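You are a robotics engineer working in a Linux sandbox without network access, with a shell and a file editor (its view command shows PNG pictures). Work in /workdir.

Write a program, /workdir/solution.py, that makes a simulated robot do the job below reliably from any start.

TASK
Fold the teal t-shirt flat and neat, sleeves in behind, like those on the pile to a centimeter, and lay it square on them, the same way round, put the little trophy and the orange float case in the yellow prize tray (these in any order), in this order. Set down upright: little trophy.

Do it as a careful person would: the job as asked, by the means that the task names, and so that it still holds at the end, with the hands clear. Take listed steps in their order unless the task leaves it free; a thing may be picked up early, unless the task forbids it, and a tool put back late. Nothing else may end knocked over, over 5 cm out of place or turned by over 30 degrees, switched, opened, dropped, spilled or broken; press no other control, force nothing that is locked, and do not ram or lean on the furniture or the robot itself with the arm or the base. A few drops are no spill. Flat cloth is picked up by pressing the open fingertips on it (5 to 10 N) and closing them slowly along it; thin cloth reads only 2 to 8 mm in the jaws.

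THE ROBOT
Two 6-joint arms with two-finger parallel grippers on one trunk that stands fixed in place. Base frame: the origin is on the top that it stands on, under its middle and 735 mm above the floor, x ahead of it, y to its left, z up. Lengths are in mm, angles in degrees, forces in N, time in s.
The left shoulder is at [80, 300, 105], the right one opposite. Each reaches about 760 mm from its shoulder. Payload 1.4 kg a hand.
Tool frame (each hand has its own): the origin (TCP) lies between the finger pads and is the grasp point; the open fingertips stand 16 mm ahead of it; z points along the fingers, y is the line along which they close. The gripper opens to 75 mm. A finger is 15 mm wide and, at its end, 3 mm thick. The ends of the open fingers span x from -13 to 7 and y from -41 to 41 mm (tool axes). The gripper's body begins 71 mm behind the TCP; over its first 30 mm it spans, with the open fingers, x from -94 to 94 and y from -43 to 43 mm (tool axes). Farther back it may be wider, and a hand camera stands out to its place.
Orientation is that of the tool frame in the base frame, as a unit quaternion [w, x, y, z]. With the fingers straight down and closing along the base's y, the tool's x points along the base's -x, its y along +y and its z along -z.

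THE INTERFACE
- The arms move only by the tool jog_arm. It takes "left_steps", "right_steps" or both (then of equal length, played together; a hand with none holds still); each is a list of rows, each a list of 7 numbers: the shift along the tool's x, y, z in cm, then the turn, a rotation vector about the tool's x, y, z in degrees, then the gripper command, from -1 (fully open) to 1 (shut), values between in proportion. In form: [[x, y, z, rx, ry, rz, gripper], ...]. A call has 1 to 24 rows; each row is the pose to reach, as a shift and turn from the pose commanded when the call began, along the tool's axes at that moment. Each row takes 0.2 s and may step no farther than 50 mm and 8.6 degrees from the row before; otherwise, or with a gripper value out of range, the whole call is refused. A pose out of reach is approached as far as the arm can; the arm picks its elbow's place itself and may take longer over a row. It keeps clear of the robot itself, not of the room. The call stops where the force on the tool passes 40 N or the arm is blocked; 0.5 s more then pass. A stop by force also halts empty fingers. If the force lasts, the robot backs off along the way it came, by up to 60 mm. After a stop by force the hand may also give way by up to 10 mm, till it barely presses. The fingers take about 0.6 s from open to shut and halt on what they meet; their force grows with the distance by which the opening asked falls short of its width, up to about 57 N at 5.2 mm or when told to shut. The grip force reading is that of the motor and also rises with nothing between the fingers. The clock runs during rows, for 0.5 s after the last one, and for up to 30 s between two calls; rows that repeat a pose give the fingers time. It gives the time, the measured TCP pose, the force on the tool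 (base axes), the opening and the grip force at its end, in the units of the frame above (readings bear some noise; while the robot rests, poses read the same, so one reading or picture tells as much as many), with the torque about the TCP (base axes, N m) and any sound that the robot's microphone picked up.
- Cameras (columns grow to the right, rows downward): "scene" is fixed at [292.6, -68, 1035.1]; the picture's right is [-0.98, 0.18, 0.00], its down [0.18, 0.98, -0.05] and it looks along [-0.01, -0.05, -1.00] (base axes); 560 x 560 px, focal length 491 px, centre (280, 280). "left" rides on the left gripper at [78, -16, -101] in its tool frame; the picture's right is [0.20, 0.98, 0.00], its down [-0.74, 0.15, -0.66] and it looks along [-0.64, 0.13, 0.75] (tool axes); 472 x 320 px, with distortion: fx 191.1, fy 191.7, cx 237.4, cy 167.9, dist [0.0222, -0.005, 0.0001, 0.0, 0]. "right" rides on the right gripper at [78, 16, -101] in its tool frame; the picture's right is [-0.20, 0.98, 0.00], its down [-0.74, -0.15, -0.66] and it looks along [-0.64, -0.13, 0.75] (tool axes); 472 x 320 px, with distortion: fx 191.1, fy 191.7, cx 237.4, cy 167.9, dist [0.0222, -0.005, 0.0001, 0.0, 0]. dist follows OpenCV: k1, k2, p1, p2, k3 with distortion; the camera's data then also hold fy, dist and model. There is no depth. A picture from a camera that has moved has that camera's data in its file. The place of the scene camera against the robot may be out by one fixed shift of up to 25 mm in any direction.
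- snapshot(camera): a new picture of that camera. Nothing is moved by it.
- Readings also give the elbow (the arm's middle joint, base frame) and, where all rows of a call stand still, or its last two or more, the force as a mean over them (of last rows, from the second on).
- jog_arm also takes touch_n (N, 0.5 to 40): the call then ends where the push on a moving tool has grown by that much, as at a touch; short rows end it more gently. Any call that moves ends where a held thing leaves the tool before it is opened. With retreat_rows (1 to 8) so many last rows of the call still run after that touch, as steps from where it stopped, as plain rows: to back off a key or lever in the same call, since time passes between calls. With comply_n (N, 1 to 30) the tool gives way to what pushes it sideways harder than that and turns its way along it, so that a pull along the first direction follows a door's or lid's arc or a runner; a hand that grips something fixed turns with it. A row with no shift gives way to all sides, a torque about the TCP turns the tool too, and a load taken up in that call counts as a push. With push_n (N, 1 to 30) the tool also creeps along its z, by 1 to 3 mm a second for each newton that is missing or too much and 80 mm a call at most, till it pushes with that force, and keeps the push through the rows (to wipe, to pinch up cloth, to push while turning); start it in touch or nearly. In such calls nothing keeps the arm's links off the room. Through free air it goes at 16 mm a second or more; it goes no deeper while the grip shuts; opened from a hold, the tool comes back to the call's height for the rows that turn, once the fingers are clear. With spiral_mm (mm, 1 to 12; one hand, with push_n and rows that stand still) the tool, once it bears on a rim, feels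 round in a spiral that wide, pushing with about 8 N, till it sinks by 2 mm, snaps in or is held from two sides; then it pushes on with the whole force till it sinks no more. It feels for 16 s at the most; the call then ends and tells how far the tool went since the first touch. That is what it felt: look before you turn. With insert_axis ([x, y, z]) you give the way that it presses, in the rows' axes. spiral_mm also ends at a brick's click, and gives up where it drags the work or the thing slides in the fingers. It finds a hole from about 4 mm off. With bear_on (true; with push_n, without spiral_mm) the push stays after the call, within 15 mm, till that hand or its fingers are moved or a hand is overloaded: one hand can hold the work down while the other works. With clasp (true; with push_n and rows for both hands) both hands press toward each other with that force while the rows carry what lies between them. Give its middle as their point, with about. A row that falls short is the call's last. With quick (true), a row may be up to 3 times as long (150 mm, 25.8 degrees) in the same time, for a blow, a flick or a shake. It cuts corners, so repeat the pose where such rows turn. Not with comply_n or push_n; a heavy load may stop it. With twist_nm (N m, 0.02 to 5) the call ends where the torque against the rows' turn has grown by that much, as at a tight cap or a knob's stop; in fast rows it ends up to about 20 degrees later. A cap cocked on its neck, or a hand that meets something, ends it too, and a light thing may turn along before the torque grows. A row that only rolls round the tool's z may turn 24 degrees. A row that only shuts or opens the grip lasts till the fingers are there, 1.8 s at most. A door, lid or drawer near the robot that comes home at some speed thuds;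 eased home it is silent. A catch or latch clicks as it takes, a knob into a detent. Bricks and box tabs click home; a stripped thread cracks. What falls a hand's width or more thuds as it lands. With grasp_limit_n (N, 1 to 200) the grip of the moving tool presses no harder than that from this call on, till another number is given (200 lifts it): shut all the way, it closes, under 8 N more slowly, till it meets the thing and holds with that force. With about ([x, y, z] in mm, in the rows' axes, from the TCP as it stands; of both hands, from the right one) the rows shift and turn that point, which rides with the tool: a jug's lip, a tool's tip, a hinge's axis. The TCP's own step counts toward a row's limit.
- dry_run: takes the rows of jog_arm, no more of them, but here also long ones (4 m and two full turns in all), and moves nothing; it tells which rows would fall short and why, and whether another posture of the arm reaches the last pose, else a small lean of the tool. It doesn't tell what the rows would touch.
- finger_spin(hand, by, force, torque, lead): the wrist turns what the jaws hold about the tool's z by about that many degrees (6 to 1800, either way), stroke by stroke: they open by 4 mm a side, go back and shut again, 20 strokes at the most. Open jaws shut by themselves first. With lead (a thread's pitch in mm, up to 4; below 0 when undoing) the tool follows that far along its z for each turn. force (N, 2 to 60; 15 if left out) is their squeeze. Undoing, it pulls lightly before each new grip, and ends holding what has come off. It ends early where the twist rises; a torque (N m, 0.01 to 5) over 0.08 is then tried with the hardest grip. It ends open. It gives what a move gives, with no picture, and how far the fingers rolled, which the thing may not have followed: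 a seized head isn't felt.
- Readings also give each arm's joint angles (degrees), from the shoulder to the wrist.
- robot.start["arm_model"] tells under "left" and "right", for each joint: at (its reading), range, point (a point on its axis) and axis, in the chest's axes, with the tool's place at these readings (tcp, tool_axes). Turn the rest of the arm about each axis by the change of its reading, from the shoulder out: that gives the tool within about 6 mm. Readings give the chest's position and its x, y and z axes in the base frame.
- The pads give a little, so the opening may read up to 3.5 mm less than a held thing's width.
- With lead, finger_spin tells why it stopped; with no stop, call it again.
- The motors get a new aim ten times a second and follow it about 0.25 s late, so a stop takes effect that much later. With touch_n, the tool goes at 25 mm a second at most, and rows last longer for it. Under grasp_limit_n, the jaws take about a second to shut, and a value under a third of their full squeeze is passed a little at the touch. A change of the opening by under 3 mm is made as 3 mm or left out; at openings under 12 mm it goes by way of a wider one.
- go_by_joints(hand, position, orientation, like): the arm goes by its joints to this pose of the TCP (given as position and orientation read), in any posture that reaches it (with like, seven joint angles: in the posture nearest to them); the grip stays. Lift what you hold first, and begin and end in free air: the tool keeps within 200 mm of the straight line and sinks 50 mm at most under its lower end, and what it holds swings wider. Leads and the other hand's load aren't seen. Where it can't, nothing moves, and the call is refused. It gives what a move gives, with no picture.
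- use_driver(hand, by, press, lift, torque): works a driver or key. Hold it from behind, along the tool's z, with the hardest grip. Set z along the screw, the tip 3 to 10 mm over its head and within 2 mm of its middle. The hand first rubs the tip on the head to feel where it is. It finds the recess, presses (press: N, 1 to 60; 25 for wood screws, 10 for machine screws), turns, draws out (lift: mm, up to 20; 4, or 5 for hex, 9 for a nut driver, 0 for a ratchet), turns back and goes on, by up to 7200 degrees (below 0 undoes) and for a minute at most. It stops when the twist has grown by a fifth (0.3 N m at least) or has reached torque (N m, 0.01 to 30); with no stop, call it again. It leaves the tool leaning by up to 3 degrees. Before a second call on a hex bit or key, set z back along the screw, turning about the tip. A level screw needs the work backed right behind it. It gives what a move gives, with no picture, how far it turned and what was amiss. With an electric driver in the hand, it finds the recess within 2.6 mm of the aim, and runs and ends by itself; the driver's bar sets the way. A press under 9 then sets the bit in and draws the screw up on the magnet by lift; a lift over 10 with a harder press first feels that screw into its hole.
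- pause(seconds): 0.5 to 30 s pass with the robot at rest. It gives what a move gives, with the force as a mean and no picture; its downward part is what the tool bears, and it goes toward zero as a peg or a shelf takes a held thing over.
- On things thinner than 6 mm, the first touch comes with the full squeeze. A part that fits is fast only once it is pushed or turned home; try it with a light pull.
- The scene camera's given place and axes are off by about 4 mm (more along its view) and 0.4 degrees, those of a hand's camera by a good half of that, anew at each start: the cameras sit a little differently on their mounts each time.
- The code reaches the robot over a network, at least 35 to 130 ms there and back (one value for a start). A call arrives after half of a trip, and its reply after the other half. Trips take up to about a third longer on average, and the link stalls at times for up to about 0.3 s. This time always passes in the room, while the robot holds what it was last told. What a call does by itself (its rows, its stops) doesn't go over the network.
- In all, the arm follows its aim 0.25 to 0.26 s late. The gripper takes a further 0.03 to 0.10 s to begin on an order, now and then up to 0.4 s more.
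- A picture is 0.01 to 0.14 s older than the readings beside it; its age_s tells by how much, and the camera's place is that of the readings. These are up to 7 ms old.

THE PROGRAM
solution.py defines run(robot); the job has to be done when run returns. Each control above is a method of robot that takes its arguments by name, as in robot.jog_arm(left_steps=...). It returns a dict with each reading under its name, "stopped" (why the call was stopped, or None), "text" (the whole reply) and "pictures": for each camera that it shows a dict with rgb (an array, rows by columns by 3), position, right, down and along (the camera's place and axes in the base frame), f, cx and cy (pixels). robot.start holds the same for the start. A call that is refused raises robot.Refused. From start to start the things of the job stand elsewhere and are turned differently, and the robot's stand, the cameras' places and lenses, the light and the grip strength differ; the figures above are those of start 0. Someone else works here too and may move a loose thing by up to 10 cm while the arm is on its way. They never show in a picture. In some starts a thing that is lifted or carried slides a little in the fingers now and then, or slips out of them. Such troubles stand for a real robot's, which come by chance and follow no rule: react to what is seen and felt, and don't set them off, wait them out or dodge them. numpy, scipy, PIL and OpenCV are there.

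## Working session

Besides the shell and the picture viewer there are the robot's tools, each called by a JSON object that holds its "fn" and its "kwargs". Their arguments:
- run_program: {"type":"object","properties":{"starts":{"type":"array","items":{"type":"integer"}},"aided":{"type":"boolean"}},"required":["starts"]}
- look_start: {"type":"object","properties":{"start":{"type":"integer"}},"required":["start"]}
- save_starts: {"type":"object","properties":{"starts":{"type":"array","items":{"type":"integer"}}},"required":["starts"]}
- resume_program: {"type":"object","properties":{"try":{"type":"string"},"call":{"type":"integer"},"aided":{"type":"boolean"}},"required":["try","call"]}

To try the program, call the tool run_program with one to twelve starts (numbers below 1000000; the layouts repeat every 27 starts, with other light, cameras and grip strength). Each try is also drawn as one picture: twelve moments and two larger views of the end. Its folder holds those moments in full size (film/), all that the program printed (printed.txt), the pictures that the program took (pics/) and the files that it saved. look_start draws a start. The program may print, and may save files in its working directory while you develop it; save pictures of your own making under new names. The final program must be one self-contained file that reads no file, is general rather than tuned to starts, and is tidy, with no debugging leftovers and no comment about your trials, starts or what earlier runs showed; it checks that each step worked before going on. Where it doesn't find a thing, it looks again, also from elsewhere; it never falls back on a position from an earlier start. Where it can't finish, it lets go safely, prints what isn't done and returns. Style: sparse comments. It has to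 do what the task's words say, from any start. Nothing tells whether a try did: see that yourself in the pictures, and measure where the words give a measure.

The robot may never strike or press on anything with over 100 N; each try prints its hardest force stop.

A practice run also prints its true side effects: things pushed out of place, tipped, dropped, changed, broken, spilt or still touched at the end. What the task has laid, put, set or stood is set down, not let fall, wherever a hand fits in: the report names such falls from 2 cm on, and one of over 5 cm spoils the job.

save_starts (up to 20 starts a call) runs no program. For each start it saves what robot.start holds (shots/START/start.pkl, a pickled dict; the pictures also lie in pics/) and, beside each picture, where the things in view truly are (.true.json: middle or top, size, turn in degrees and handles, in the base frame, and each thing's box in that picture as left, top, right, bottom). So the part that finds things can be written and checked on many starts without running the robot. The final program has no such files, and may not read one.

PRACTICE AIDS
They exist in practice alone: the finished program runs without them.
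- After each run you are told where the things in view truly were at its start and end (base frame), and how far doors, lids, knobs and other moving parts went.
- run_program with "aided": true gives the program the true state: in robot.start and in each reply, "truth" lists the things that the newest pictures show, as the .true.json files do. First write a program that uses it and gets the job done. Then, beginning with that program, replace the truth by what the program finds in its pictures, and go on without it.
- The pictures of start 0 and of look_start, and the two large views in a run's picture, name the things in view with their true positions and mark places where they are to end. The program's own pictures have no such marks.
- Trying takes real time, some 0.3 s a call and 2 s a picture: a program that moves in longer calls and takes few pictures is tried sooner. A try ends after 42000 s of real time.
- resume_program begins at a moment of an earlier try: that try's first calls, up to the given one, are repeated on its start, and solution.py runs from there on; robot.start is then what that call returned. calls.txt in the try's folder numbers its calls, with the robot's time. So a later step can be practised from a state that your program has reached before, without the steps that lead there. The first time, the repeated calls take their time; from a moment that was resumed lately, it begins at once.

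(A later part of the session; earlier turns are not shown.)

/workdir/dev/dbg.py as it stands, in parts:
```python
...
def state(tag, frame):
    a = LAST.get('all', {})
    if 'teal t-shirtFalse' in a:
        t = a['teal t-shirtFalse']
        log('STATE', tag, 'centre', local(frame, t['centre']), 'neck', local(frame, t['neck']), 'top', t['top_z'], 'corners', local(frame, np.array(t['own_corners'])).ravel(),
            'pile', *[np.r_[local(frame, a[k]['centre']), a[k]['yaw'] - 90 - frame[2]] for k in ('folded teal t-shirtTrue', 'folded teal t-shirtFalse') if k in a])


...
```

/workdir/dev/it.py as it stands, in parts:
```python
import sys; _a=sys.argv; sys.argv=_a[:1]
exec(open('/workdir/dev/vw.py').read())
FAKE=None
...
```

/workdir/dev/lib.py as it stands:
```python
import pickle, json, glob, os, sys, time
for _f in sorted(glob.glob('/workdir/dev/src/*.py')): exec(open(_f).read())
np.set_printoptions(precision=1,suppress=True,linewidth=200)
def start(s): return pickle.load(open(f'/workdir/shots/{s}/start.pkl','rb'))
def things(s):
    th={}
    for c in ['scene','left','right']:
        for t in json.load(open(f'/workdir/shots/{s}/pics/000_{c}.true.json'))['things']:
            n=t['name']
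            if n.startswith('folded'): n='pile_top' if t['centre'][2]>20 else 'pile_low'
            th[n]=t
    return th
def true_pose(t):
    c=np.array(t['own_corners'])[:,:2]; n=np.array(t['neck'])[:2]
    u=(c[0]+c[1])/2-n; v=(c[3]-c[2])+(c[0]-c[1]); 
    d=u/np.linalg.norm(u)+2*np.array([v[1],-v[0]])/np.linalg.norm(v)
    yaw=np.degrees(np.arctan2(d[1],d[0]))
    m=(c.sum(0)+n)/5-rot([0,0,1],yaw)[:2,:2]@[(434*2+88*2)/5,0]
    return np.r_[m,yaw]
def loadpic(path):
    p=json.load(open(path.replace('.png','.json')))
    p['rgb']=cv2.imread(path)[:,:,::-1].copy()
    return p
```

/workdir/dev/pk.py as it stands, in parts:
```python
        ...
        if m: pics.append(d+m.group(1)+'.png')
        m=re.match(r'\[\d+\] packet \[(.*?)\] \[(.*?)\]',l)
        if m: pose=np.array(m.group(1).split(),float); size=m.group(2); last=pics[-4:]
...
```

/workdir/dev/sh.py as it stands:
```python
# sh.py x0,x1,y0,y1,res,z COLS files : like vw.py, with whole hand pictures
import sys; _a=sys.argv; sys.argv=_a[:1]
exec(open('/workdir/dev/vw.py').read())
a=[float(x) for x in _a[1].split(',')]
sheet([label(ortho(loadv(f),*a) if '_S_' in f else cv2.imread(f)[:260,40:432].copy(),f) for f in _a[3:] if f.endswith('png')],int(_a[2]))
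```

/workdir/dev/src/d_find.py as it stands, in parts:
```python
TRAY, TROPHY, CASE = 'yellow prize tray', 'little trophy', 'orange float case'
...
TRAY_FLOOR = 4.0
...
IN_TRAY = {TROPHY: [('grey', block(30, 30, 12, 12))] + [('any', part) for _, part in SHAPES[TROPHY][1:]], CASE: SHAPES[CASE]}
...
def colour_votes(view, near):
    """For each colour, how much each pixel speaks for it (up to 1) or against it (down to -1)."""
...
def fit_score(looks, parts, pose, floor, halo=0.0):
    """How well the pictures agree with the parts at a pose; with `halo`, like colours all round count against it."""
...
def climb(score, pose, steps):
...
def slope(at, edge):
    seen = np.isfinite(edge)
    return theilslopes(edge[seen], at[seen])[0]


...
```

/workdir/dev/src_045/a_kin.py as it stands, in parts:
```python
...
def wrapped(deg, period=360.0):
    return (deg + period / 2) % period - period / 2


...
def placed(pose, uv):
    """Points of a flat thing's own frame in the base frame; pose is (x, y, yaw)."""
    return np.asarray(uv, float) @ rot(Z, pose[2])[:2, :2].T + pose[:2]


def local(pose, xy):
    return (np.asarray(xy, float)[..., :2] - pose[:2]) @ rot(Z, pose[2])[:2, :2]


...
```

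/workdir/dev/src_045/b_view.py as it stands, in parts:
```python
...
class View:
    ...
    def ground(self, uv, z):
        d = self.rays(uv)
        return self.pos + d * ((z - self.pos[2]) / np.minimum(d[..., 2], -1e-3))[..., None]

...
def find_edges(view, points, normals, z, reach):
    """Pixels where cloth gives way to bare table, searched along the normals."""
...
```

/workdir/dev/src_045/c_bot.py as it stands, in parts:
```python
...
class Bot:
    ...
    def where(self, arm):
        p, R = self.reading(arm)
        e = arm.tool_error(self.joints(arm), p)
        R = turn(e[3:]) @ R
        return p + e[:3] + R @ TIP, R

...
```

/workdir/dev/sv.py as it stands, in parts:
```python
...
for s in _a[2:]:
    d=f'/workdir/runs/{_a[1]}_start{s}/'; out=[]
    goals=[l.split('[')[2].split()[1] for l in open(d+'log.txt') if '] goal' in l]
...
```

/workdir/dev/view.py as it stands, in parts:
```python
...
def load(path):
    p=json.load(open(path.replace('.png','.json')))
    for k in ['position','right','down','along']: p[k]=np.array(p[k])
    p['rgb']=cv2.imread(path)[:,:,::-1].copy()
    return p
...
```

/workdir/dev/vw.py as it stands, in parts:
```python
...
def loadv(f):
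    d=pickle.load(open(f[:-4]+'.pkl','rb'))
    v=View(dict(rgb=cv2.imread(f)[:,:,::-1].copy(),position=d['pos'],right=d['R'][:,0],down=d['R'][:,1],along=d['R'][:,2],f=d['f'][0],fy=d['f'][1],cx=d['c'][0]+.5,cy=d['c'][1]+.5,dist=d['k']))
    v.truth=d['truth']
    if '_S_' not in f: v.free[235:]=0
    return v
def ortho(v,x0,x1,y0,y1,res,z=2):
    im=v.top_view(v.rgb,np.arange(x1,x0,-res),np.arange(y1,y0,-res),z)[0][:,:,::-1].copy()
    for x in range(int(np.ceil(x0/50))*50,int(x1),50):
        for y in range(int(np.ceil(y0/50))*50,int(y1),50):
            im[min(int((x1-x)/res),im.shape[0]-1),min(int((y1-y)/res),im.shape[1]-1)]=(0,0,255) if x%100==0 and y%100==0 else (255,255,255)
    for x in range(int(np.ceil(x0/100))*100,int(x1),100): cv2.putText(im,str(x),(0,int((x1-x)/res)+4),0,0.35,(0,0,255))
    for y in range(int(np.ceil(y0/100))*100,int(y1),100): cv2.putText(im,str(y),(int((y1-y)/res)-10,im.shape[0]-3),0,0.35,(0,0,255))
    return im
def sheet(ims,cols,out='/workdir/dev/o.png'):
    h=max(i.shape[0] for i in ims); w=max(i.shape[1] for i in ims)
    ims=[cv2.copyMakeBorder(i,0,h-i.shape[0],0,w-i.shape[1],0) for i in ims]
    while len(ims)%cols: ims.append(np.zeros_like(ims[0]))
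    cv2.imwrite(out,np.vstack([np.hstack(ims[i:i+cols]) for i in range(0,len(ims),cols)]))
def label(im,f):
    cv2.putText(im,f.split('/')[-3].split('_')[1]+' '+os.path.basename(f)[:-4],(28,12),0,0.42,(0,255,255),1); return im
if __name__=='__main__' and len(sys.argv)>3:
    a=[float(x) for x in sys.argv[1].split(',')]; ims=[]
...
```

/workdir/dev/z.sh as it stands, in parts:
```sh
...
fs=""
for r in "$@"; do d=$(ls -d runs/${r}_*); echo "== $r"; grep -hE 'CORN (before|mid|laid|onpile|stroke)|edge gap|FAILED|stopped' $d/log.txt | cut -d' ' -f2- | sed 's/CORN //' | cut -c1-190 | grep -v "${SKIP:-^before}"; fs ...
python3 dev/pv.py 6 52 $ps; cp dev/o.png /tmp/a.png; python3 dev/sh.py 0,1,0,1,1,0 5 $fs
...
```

View /workdir/dev/o.png

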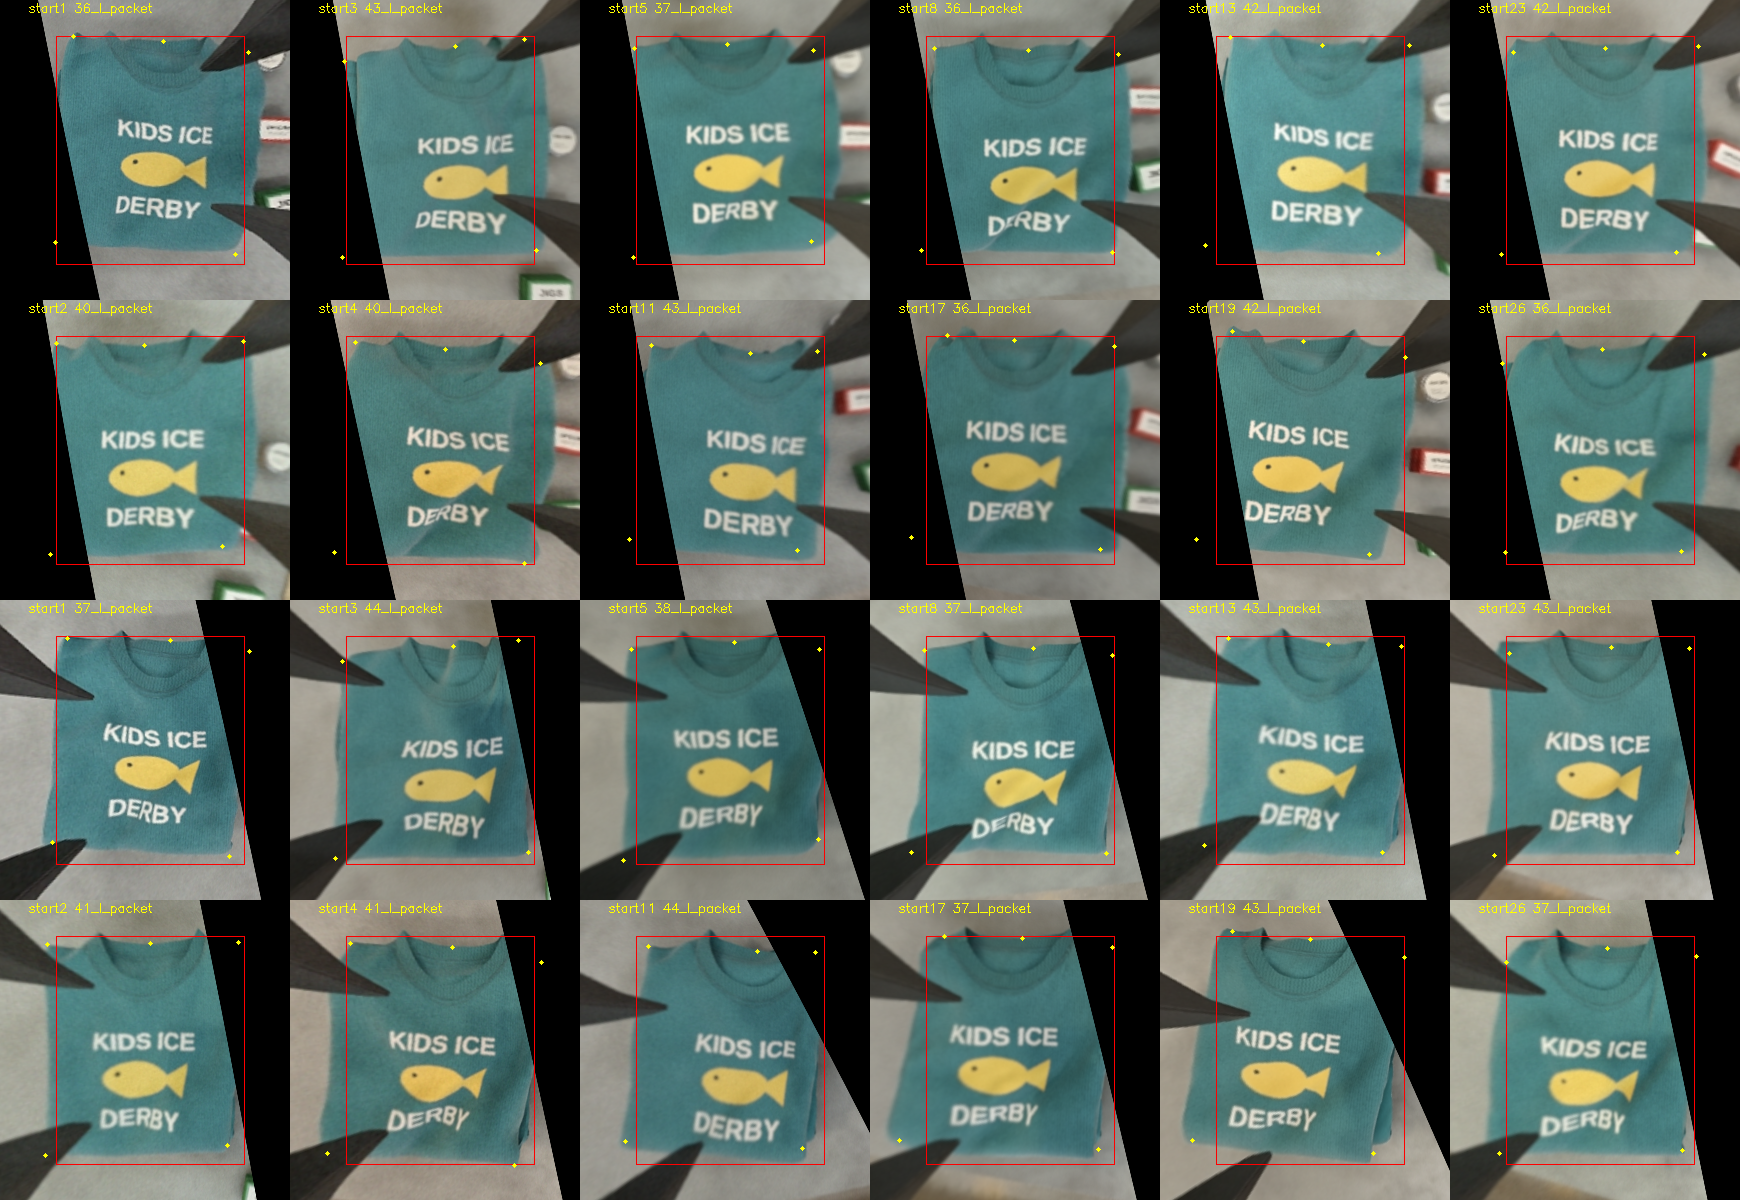

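```bash
cd /workdir; cat > dev/ol.py <<'E'
# ol.py RUN starts : outline of the t-shirt on the pile, in the true pile's frame
import sys,re; _a=sys.argv; sys.argv=_a[:1]
exec(open('/workdir/dev/vw.py').read())
def lv(f):
    v=loadv(f); d=pickle.load(open(f[:-4]+'.pkl','rb')); v.free=d['free'].astype(np.float32); v.all=d['all']; return v
def sil(views,fr,pts,nrm,z,lo=0.12,hi=0.7):
    tot,w=np.zeros((2,len(pts))); P_=placed(fr,pts); N=placed(np.r_[0,0,fr[2]],nrm)
    for v in views:
        slant=-((v.pos[:2]-P_)*N).sum(1)/(v.pos[2]-z)
        f,ok=find_edges(v,P_,N,z,26); ok&=(slant>lo)&(slant<hi)
        tot+=np.where(ok,((v.ground(f,z)[:,:2]-P_)*N).sum(1),0); w+=ok
    return tot/np.where(w>0,w,np.nan)
if __name__=='__main__':
  ims=[]
  for s in _a[2:]:
    d=f'/workdir/runs/{_a[1]}_start{s}/'; fs=sorted(glob.glob(d+'v/*l_packet.png'),key=lambda f:int(os.path.basename(f).split('_')[0]))[-int(os.environ.get('N',5)):]
    views=[lv(f) for f in fs]; a=views[-1].all; p=a['folded teal t-shirtTrue']; fr=np.r_[p['centre'][:2],p['yaw']-90]; t=a['teal t-shirtFalse']
    us=np.arange(-85,100,5.); vs=np.arange(-80,81,4.); o=np.ones_like
    z=float(os.environ.get('Z',58))
    L=94+sil(views,fr,np.c_[us,94*o(us)],np.c_[0*us,o(us)],z); R=-94-sil(views,fr,np.c_[us,-94*o(us)],np.c_[0*us,-o(us)],z)
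    F=108+sil(views,fr,np.c_[108*o(vs),vs],np.c_[o(vs),0*vs],z); C=-108-sil(views,fr,np.c_[-108*o(vs),vs],np.c_[-o(vs),0*vs],52)
    im=np.full((300,290,3),255,np.uint8); px=lambda u,v:(int(round(v+145)),int(round(u+150)))
    cv2.rectangle(im,px(-114.5,-94.5),px(114.5,94.5),(0,0,255),1)
    for u,v in np.vstack([np.c_[us,L],np.c_[us,R],np.c_[F,vs],np.c_[C,vs]]):
        if np.isfinite(u+v): cv2.circle(im,px(u,v),1,(120,80,0),-1)
    for c in t['corners']+[t['neck'],t['centre']]: cv2.circle(im,px(*local(fr,np.array(c))),3,(0,150,0),1)
    cv2.putText(im,s,(130,120),0,.6,(0,0,0)); ims.append(im)
    sl=lambda x,y:np.degrees(slope(x,y)) if np.isfinite(y).sum()>3 else np.nan
    log_=open(d+'log.txt').read(); pk=np.array(re.findall(r'\] packet \[(.*?)\]',log_)[-1].split(),float)
    print(s.rjust(3),'L %4.0f/%4.0f R %4.0f/%4.0f W %4.0f F %4.0f C %4.0f len %4.0f | yawL %5.1f yawR %5.1f yawF %5.1f'%(np.nanmedian(L),np.nanmax(L),np.nanmedian(R),np.nanmin(R),np.nanmedian(L)-np.nanmedian(R),np.nanpercentile(F,80),np.nanmin(C),np.nanpercentile(F,80)-np.nanmin(C),sl(us,L),sl(us,R),-sl(vs,F)),
      '| before',np.round(local(fr,pk)),round(wrapped(pk[2]-fr[2]),1),'gap',re.findall(r'edge gap (\S+)',log_)[-1],'centre',np.round(local(fr,np.array(t['centre']))),'top',t['top_z'])
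  sheet(ims,6)
E
python3 dev/ol.py 051 1 3 5 8 13 23 2 4 11 17 19 26 2>&1 | grep -v Warn
```

```text
  1 L  104/ 107 R  -87/ -90 W  191 F   99 C -118 len  217 | yawL  -0.4 yawR  -1.7 yawF  -1.9 | before [  -0. -273.] -1.1 gap 5.3 centre [-0.  2.] top 82.0
  3 L   93/  94 R  -96/ -99 W  189 F  103 C -114 len  217 | yawL   3.9 yawR  -4.0 yawF   0.8 | before [  -5. -270.] -3.1 gap 9.0 centre [ 8. -3.] top 78.0
  5 L  101/ 104 R  -94/ -95 W  195 F  102 C -119 len  221 | yawL   9.9 yawR   1.0 yawF   1.9 | before [  -4. -273.] -2.3 gap 6.3 centre [ 4. -1.] top 82.0
  8 L  101/ 104 R  -88/ -91 W  189 F   99 C -115 len  214 | yawL  -2.5 yawR  -4.5 yawF  -0.4 | before [  -3. -268.] 1.2 gap 5.9 centre [ 5. -0.] top 79.0
 13 L  103/ 104 R  -88/ -89 W  191 F  101 C -117 len  218 | yawL   1.8 yawR  -4.7 yawF  -1.1 | before [  -6. -273.] -2.4 gap 6.2 centre [ 3. -2.] top 79.0
 23 L   95/ 110 R  -99/-100 W  194 F  100 C -116 len  216 | yawL   2.4 yawR   0.5 yawF   0.3 | before [  -7. -272.] 2.0 gap 6.4 centre [ 4. -3.] top 76.0
  2 L   95/  96 R  -97/ -98 W  192 F  103 C -121 len  223 | yawL   2.7 yawR   3.2 yawF   3.1 | before [  -4. -274.] -3.3 gap 7.0 centre [ 3. -3.] top 80.0
  4 L  106/ 107 R  -99/-100 W  206 F  105 C -116 len  221 | yawL   3.3 yawR  -4.4 yawF  -1.7 | before [   5. -272.] 2.9 gap 4.3 centre [ 7. -9.] top 81.0
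 11 L   93/ 111 R  -85/ -88 W  178 F  104 C -115 len  219 | yawL  -9.7 yawR  -7.3 yawF  -3.6 | before [  -9. -272.] -2.3 gap 4.8 centre [ 5. -6.] top 76.0
 17 L  100/ 111 R  -97/-101 W  197 F  100 C -121 len  221 | yawL  -1.7 yawR  -7.6 yawF  -0.0 | before [  -5. -274.] 1.0 gap 6.5 centre [ 0. -4.] top 79.0
 19 L   97/ 108 R  -99/-104 W  195 F  103 C -122 len  225 | yawL   0.7 yawR  -9.3 yawF  -2.9 | before [ -14. -279.] -3.6 gap 7.6 centre [  0. -10.] top 75.0
 26 L  103/ 104 R  -95/-100 W  198 F  100 C -119 len  219 | yawL  -4.1 yawR  -6.2 yawF   0.3 | before [  -2. -274.] -1.9 gap 5.2 centre [ 4. -4.] top 77.0
```

View /workdir/dev/o.png

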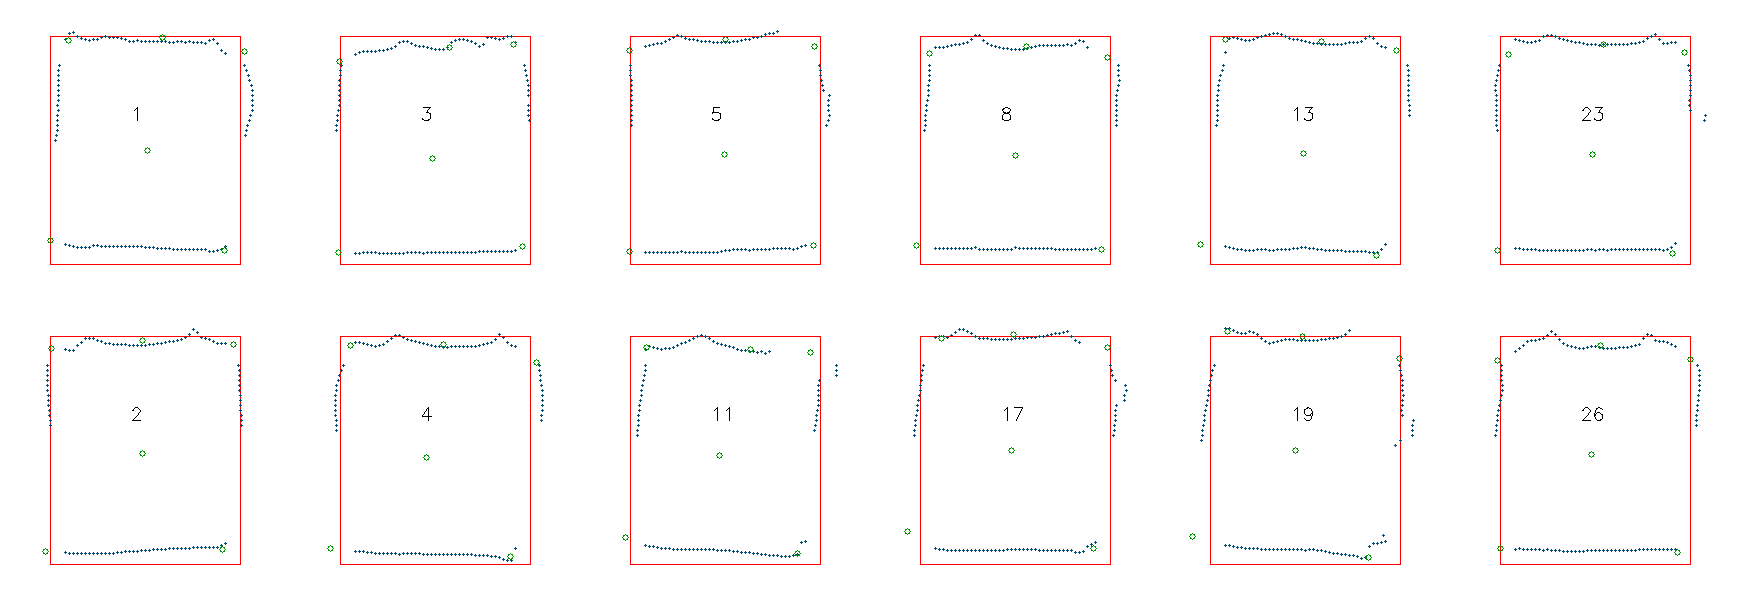

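```bash
cd /workdir; for s in 3 11; do echo "=== $s"; awk '/CORN laid/{f=1} f' runs/051_start$s/log.txt | grep -vE ' t=|pic |CORN' | cut -d' ' -f2- | cut -c1-130 | head -${N:-48}; done; grep -hE '\] (fold|corners|pulls|held|over|grips|gaps|packet)' runs/051_start11/log.txt | cut -d' ' -f2- | cut -c1-150
```

```text
=== 3
["left hand out of reach, approached as far as the arm can: row 2 (row 2: the arm would meet the robot's body; short by 23.0 mm an
search yellow prize tray [ 283.3 -436.2   79. ] 0.92 true [ 283. -436.   79.]
search little trophy [ 446.3 -472.4   66.5] 0.29 true [ 447. -472. -104.]
search orange float case [ 411.2 -372.   103. ] 0.78 true [ 411. -371.  102.]
close orange float case [ 409.7 -372.8  102. ] 0.86 true [ 411. -371.  102.]
close orange float case [ 409.9 -373.1  101.5] 0.85 true [ 411. -371.  102.]
grip orange float case [ 409.9 -373.1    3. ] gap 33.6 tilt 0.0
tray [ 268.2 -434.8   78. ] 0.7310741809829913 true [ 283. -436.   79.] slot [ -0.1 -24.4]
tray [ 283.5 -437.5   79. ] 0.6614496309454859 true [ 283. -436.   79.] slot [-2.1 -9.2]
tray [ 263.8 -432.2   78. ] 0.7534427139175515 true [ 283. -436.   79.] slot [ -1.4 -24.8]
tray [ 283.5 -437.8   78. ] 0.6311581472520823 true [ 283. -436.   79.] slot [-0.3 -4.5]
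set [-1.  -0.7  0.4] 33.6
search yellow prize tray [ 283.2 -436.2 -101. ] 0.67 true [ 283. -436.   79.]
into [ 282.8 -436.5   78. ] 0.74
in tray orange float case [-0.6 -2.2] 0.8 true [ 0.9 -2. ]
in tray little trophy [-0.8 -5.1] 0.0 true [  -0.6 -168. ]
search little trophy [ 446.3 -472.4   66.5] 0.28 true [ 447. -472. -104.]
close little trophy [ 447.8 -473.3  -14.5] 0.38 true [ 447. -472. -104.]
close little trophy [ 448.2 -472.3  -13. ] 0.34 true [ 447. -472. -104.]
grip little trophy [ 448.2 -472.3    4.1] gap 33.3 tilt 3.0000000000000444
set [-0.7  1.  -2.2] 33.3
search yellow prize tray [ 283.2 -436.2 -101. ] 0.67 true [ 283. -436.   79.]
into [ 282.8 -436.    79. ] 0.73
in tray orange float case [-0.6 -2.2] 0.82 true [ 0.4 -2.1]
in tray little trophy [-0.8 -5.1] 0.0 true [ 168.5 -148.8]
search little trophy [ 458.6 -299.9    6. ] 0.31 true [ 461. -299.  -80.]
close little trophy [ 459.8 -300.6   13. ] 0.39 true [ 461. -299.  -80.]
close little trophy [ 460.4 -299.    10. ] 0.35 true [ 461. -299.  -80.]
grip little trophy [ 460.4 -299.     3.3] gap 33.6 tilt 0.0
set [ 0.1 -0.2 -0.5] 33.6
search yellow prize tray [ 283.3 -436.3   79. ] 0.67 true [ 283. -436.   79.]
into [ 283.  -436.2   78. ] 0.74
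in tray orange float case [-0.6 -2.2] 0.82 true [ 0.6 -1.9]
in tray little trophy [ 0. -9.] 0.0 true [ 171.2 -145.6]
search little trophy [ 458.6 -299.4    4.5] 0.32 true [ 461. -299.  -78.]
close little trophy [ 459.2 -300.1   10.5] 0.4 true [ 461. -299.  -78.]
close little trophy [ 460.4 -298.8   12. ] 0.36 true [ 461. -299.  -78.]
grip little trophy [ 460.4 -298.8    2.2] gap 33.3 tilt 0.0
set [-1.2  0.7 -0.9] 33.6
search yellow prize tray [ 283.2 -436.2 -101. ] 0.67 true [ 283. -436.   79.]
into [ 282.8 -436.    79. ] 0.73
in tray orange float case [-0.6 -2.2] 0.82 true [ 0.4 -2.1]
in tray little trophy [-0. -9.] 0.0 true [ 168.3 -147.8]
search little trophy [ 460.4 -297.9    8.5] 0.33 true [ 460. -299.  -79.]
close little trophy [ 459.1 -299.6    9. ] 0.4 true [ 460. -299.  -79.]
close little trophy [ 460.3 -300.8   10.5] 0.37 true [ 460. -299.  -79.]
grip little trophy [ 460.3 -300.8    3.4] gap 33.3 tilt 0.0
set [-1.   0.3 -0.5] 33.3
=== 11
search yellow prize tray [ 330.2 -349.3   88. ] 0.93 true [ 329. -350.   88.]
search little trophy [ 404.6 -263.9   92. ] 0.5 true [ 404. -265.   91.]
search orange float case [ 529.7 -273.8   32.5] 0.82 true [ 528. -273. -147.]
close little trophy [ 405.2 -266.5    1. ] 0.57 true [ 404. -265.   91.]
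close little trophy [ 405.7 -268.1    0. ] 0.55 true [ 404. -265.   91.]
grip little trophy [ 405.7 -268.1    0.5] gap 33.5 tilt 0.0
['stopped in row 3 (right hand): the held thing left the tool; the commanded pose is now the measured one']
trouble a move was cut short: stopped in row 3 (right hand): the held thing left the tool; the commanded pose is now the measured 
["stopped in row 1 (right hand): the force on the tool changed by as much as was asked; the commanded pose now lies on the row's l
search yellow prize tray [ 330.2 -349.3   88. ] 0.93 true [ 329. -350.   88.]
into [ 328.5 -350.2   89. ] 0.95
in tray orange float case [-19.5  73.3] -0.34 true [  80.6 -198.1]
in tray little trophy [20.9 51.1] -0.16 true [ 87.5 -73. ]
search little trophy [ 404.6 -263.9    2.5] 0.51 true [ 403. -264.   96.]
search orange float case [ 529.7 -273.8   32.5] 0.82 true [ 528. -273. -147.]
close little trophy [ 404.7 -266.2   96. ] 0.57 true [ 403. -264.   96.]
close little trophy [ 403.2 -264.9   94. ] 0.57 true [ 403. -264.   96.]
grip little trophy [ 403.2 -264.9    0.6] gap 33.5 tilt 0.0
['stopped in row 14 (right hand): the held thing left the tool; the commanded pose is now the measured one']
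trouble a move was cut short: stopped in row 14 (right hand): the held thing left the tool; the commanded pose is now the measured
["stopped in row 1 (right hand): the force on the tool changed by as much as was asked; the commanded pose now lies on the row's l
search yellow prize tray [ 330.2 -349.3   88. ] 0.85 true [ 329. -350.   88.]
into [ 328.  -351.2   88. ] 0.88
in tray orange float case [-18.5 -88.7] -0.29 true [  85.1 -197.2]
in tray little trophy [  3.9 -32.9] 0.61 true [  4.4 -35.9]
search orange float case [ 529.7 -273.8   32.5] 0.82 true [ 528. -273. -147.]
close orange float case [ 527.7 -275.5   31.5] 0.73 true [ 528. -273. -147.]
close orange float case [ 527.2 -275.8   32.5] 0.7 true [ 528. -273. -147.]
grip orange float case [ 527.2 -275.8    1.7] gap 33.6 tilt 8.999999999999984
tray [ 330.3 -352.5   89. ] 0.6119309020013883 true [ 329. -350.   88.] slot [ 0.7 22.9]
set [-1.1 -0.5  1.3] 33.6
search yellow prize tray [ 330.3 -349.3   88. ] 0.6 true [ 329. -350.   88.]
into [ 328.7 -351.7   88. ] 0.64
in tray orange float case [ 2.2 22.1] 0.79 true [ 3.9 21.8]
in tray little trophy [ 0. 18.] 0.0 true [  4.9 -35.2]
search little trophy [ 400. -330.    0.] -1.0 true [ 364. -348.  179.]
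search little trophy [ 400. -330.    0.] -1.0 true [ 364. -348.  179.]
search little trophy [ 400. -330.    0.] -1.0 true [ 364. -348.  179.]
search little trophy [ 639. -341.    0.] 0.09 true [ 364. -348.  179.]
search little trophy [ 603.  -460.3    8.5] 0.18 true [ 364. -348.  179.]
close little trophy [ 603.  -460.3    8.5] -1.0 true [ 364. -348.  179.]
trouble the little trophy is not where it was
search yellow prize tray [ 330.3 -349.3   88. ] 0.6 true [ 329. -350.   88.]
into [ 328.7 -352.2   88. ] 0.63
in tray orange float case [ 2.2 22.1] 0.78 true [ 4.4 21.8]
in tray little trophy [ 0. 27.] 0.0 true [  5.4 -35.2]
search little trophy [ 400. -330.    0.] -1.0 true [ 364. -348.  179.]
search little trophy [ 400. -330.    0.] -1.0 true [ 364. -348.  179.]
gaps [1.7, 0.0]
gaps [1.8]
grips [239.2 144.2] ends [-33.2  41.8]
over [nan nan 3.1 2.3 2.1 2.6 2.3 1.8 0.3 nan nan]
pulls [5.3 3.3]
over [ nan  nan  1.9  0.7  0.3 -0.  -0.5 -0.5 -1.6  nan  nan]
pulls [1.5 0. ]
held [-35.9  39.5]
fold 1 [ 99.5 100.1  99.3  97.2  94.8  94.7  94.7  94.3  93.5  90.1  88.6  85.8]
gaps [1.7, 2.0]
grips [238.1 146.7] ends [-40.1  25. ]
over [ nan  nan  nan 21.6 21.7 21.  19.1 16.4  nan  nan  nan]
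pulls [26. 26.]
over [ nan  nan  nan 10.4  9.2  8.4  6.3  3.7  0.8 -3.1 -5.4]
pulls [12.  0.]
held [-74.6  -1.4]
fold -1 [  nan   nan   nan -70.4 -71.5 -71.7 -71.9 -71.9 -71.6 -71.2 -70.7 -70.5]
gaps [2.2, 2.8]
corners [ 16.6 100.5] [ 12.8 -67.1] grips [37.2 78.6] [ 33.1 -44.6] middle 8.875662566064577
packet [351.1 111.6 190.5] [223.1 176. ] 2.3100932306445077
packet [334.1 112.6  -8.8] [221.3 174.4] 2.2817920966643115
packet [339.3 113.3 -15.3] [222.2 174.3] 2.334283188810566
```

```bash
cd /workdir; grep -hE '\] (track|goal|fold|pulls|pic v/.*(held|flap))' runs/051_start11/log.txt | cut -d' ' -f2- | cut -c1-100; python3 dev/sh.py 60,620,-260,260,1.3,2 4 $(ls runs/051_start11/v/*_S_{held,flap}.png | sort -V) $(ls runs/051_start11/v/*r_into.png | sort -V | sed -n '2,3p;$p') $(ls runs/051_start3/v/*r_tray.png | sort -V | head -1)
```

```text
goal [ 75. -55.   0.] 4.862962518208432
track [ 77.  -49.7   1.4] 0.9
track [ 83.  -43.3   2.8] 0.61
track [ 83.5 -41.2   2.5] 0.46
track [ 83.6 -38.    2.1] 0.41
track [ 83.8 -37.3   2. ] 0.37
pulls [5.3 3.3]
track [ 83.8 -37.6   2. ] 0.37
pulls [1.5 0. ]
pic v/08_S_held
pic v/09_r_held
pic v/10_S_flap
pic v/11_r_flap
track [ 81.5 -47.    3.4] 0.78
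fold 1 [ 99.5 100.1  99.3  97.2  94.8  94.7  94.7  94.3  93.5  90.1  88.6  85.8]
goal [75. 55.  0.] 5.815810700319993
track [83.7 55.1 -0.6] 0.65
track [87.2 46.2  0.3] 0.4
track [95.4 43.2 -0.3] 0.17
track [91.9 60.2  3.8] 0.16
track [91.9 60.2  3.8] 0.0
pulls [26. 26.]
track [91.9 60.2  3.8] 0.0
pulls [12.  0.]
track [91.9 60.2  3.8] 0.0
pic v/12_S_held
pic v/13_l_held
pic v/14_S_flap
pic v/15_l_flap
track [99.9 35.9  5.8] 0.49
fold -1 [  nan   nan   nan -70.4 -71.5 -71.7 -71.9 -71.9 -71.6 -71.2 -70.7 -70.5]
pic v/16_S_halfheld
```

View /workdir/dev/o.png

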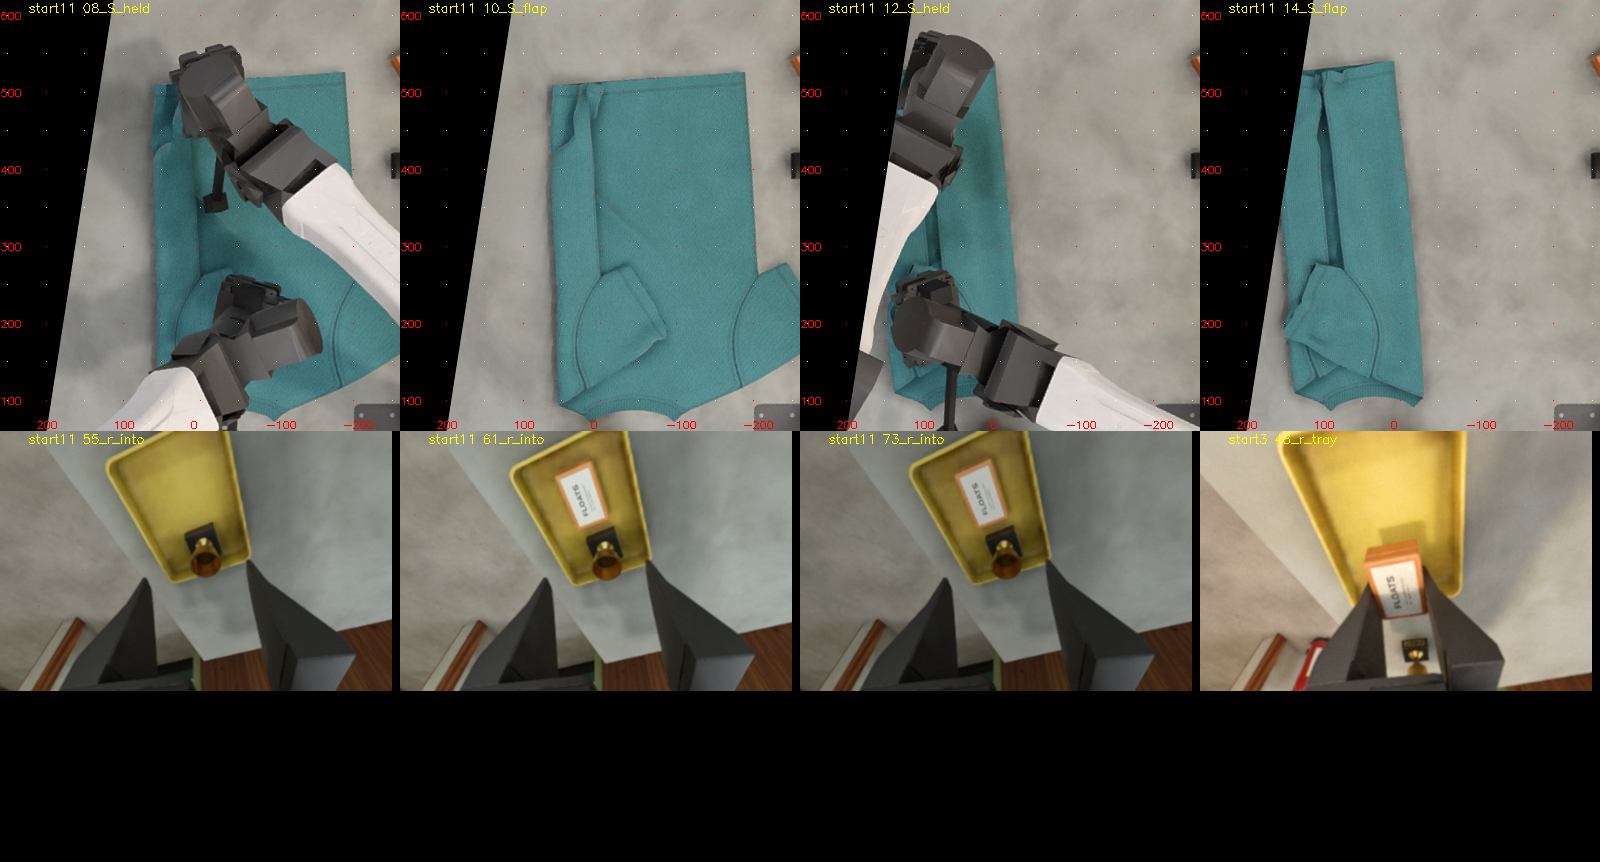

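```bash
cd /workdir; cat dev/it.py; cat > /tmp/t2.py <<'E'
import sys; sys.argv=sys.argv[:1]
exec(open('/workdir/dev/vw.py').read())
def lv(f):
    v=loadv(f); d=pickle.load(open(f[:-4]+'.pkl','rb')); v.free=d['free'].astype(np.float32); v.all=d['all']; return v
def tr(v,n):
    t=v.all[n+'False']; return np.r_[t['centre'][:2],t['yaw']]
ims=[]
for f in ['55','61','73']:
    v=lv(f'runs/051_start11/v/{f}_r_into.png'); tray=tr(v,TRAY); votes=colour_votes(v,tray)
    sc=lambda p:fit_score([(v,votes)],IN_TRAY[TROPHY],p,TRAY_FLOOR,halo=0.3)
    print(f,sc(tr(v,TROPHY)),climb(sc,tr(v,TROPHY),[4,2,1]))
    ims+= [cv2.resize(v.rgb[60:200,170:310,::-1],None,fx=2.5,fy=2.5),cv2.resize(np.dstack([((votes['grey']+1)*127).astype(np.uint8)]*3)[60:200,170:310],None,fx=2.5,fy=2.5)]
sheet(ims,6)
E
python3 /tmp/t2.py
```

```text
import sys; _a=sys.argv; sys.argv=_a[:1]
exec(open('/workdir/dev/vw.py').read())
FAKE=None
def log(*a): print('   ',*a)
for f in _a[1:]:
    v=loadv(f); d=pickle.load(open(f[:-4]+'.pkl','rb')); al=d['all']
    if 'free' in d: v.free=d['free'].astype(np.float32)
    def truth_of(n):
        t=[t for t in al.values() if t['name']==n]
        return np.r_[t[0]['centre'][:2],t[0].get('yaw',0)] if t else np.full(3,np.nan)
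    seen,fit=locate([v],TRAY,truth_of(TRAY),40); print(f[-32:],round(fit,2))
    in_tray([v],seen)
55 0.36765796316282096 (np.float64(0.5922461470638414), array([ 362., -349.,  179.]))
61 0.37368514435200756 (np.float64(0.5898420425608188), array([ 362., -349.,  185.]))
73 0.4752689011339514 (np.float64(0.571136872251135), array([ 362., -349.,  185.]))
```

View /workdir/dev/o.png

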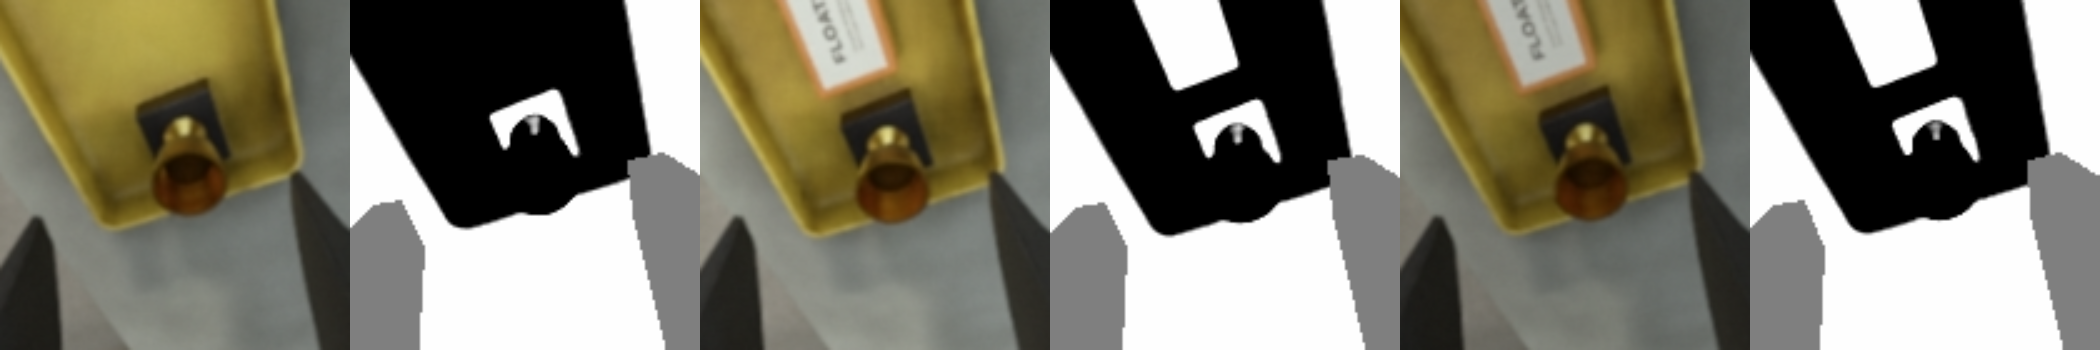

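```bash
cd /workdir; cat > /tmp/t1.py <<'E'
import sys; _a=sys.argv; sys.argv=sys.argv[:1]
exec(open('/workdir/dev/vw.py').read())
ims=[]
for s in _a[1:]:
    f=sorted(glob.glob(f'runs/051_start{s}/v/*S_held.png'))[-1]
    v=loadv(f); fr=pickle.load(open(f[:-4]+'.pkl','rb'))['free']
    e=cv2.morphologyEx(fr.astype(np.uint8),cv2.MORPH_GRADIENT,np.ones((2,2)))>0
    v.rgb[e]=(255,0,0)
    ims.append(label(ortho(v,40,600,-230,230,1.6,2),f))
sheet(ims,6)
E
python3 /tmp/t1.py 1 2 3 4 5 8 11 13 17 19 23 26; for s in 1 2 3 4 5 8 11 13 17 19 23 26; do echo "$s: $(awk '/\] goal/{n++} n==2' runs/051_start$s/log.txt | grep -E '\] (track|pulls)' | cut -d' ' -f2- | sed 's/track //; s/  */ /g; s/\[ /[/g' | tr '\n' ' ')"; done
```

```text
1: [77.2 58. -0.8] 0.82 [83.4 46.7 -0. ] 0.51 [93.5 40.5 2. ] 0.45 [102. 33. 4.8] 0.37 [102.8 23.5 8.8] 0.34 pulls [13.5 21.6] [105.4 22.1 9.3] 0.2 pulls [0. 4.9] [105.9 22.4 9.3] 0.21 [106.2 24.1 8.8] 0.83 
2: [81. 52.7 -0.6] 0.78 [84.6 41. 0.4] 0.67 [87.3 36.3 1.7] 0.64 [88.8 35.7 2.2] 0.54 [91.3 34.2 3. ] 0.47 pulls [9.6 11.2] [91.2 33.5 3.1] 0.39 pulls [2.7 3.4] [91.3 33.3 3.2] 0.39 [91.9 33.3 3.2] 0.92 
3: [80.1 55.2 -0.8] 0.59 [90.1 46.5 0.6] 0.47 [96.6 36.3 4. ] 0.46 [103.6 30.2 6.2] 0.45 [105.4 25.6 8.3] 0.38 pulls [17.3 7.9] [104.9 26.1 8.1] 0.17 pulls [9.9 3.1] [105.3 26.2 8.2] 0.18 [105.7 25.8 8.3] 0.79 
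4: [77.7 -53.6 0.3] 0.85 [79.5 -41.3 -0.9] 0.59 [81.5 -38.1 -1.9] 0.55 [90.9 -34.4 -3.2] 0.53 [99.3 -28. -6. ] 0.47 pulls [10.8 10.8] [99.9 -26.9 -6.5] 0.43 pulls [0. 0.] [92.9 -28.3 -6.3] 0.82 
5: [80.6 54.8 -0.8] 0.8 [88.8 46.1 -1. ] 0.57 [91.5 42.7 0.1] 0.48 [91.4 41.8 0.3] 0.38 [91.3 41.6 0.3] 0.35 pulls [13.9 16.8] [90.4 41.5 0.5] 0.21 pulls [0. 0.] [90.3 41.9 0.4] 0.83 
8: [80.6 59. -1.1] 0.81 [88.5 48.8 -0.1] 0.52 [94.6 41.8 2.2] 0.37 [94.9 35.1 4.6] 0.29 [97.4 32.5 5.5] 0.18 pulls [13.3 13.6] [97.6 32.3 5.5] 0.18 pulls [0.4 0. ] [97. 33.8 5.2] 0.87 
11: [83.7 55.1 -0.6] 0.65 [87.2 46.2 0.3] 0.4 [95.4 43.2 -0.3] 0.17 [91.9 60.2 3.8] 0.16 [91.9 60.2 3.8] 0.0 pulls [26. 26.] [91.9 60.2 3.8] 0.0 pulls [12. 0.] [91.9 60.2 3.8] 0.0 [99.9 35.9 5.8] 0.49 
13: [79.7 54.6 -0.8] 0.85 [86.1 43.3 0.1] 0.63 [91.6 38.3 1.9] 0.57 [96.3 34.4 3.4] 0.39 [100.8 31.7 4.6] 0.37 pulls [14.2 15.8] [100.5 32.3 4.4] 0.36 pulls [2.6 0. ] [96.5 31.1 4.8] 0.83 
17: [80. -53.1 0.7] 0.82 [87.9 -46.6 0.2] 0.45 [91.7 -42. -1.2] 0.46 [89.5 -42.8 -0.8] 0.44 [91.4 -41. -1. ] 0.2 pulls [5.7 0. ] [106.3 -43.6 -0.4] 0.14 pulls [0.9 0. ] [90.8 -44.8 -0.1] 0.71 
19: [75.1 -54.1 -0.8] 0.64 [79.2 -46.7 -0.7] 0.46 [83.1 -43.9 -1.6] 0.34 [83.1 -43.5 -1.8] 0.28 [83.2 -42.4 -2.1] 0.18 pulls [8.7 8.3] [83.1 -42.3 -2.2] 0.16 pulls [3.6 1. ] [83.4 -42.5 -2.1] 0.13 [82.1 -43.1 -2. ] 0.88 
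23: [81. 53.2 -0.3] 0.86 [87.8 46.2 -0.8] 0.59 [92.5 40.4 0.8] 0.7 [96. 37.7 2. ] 0.46 [99.6 38. 3.8] 0.1 pulls [15. 14.] [94.8 30.7 -5.8] 0.04 pulls [0.4 0. ] [100.1 33.9 3.7] 0.69 
26: [79. -53.9 0.9] 0.8 [83.9 -44.5 -0.6] 0.44 [88.7 -37.2 -2.9] 0.47 [89.4 -34.2 -3.8] 0.49 [98.5 -32.9 -4.1] 0.18 pulls [13. 0.] [87.3 -31.8 -4.2] 0.14 pulls [7.3 0. ] [105.4 -44.2 -1.6] 0.14 [86.5 -37.7 -2.8] 0.73 
```

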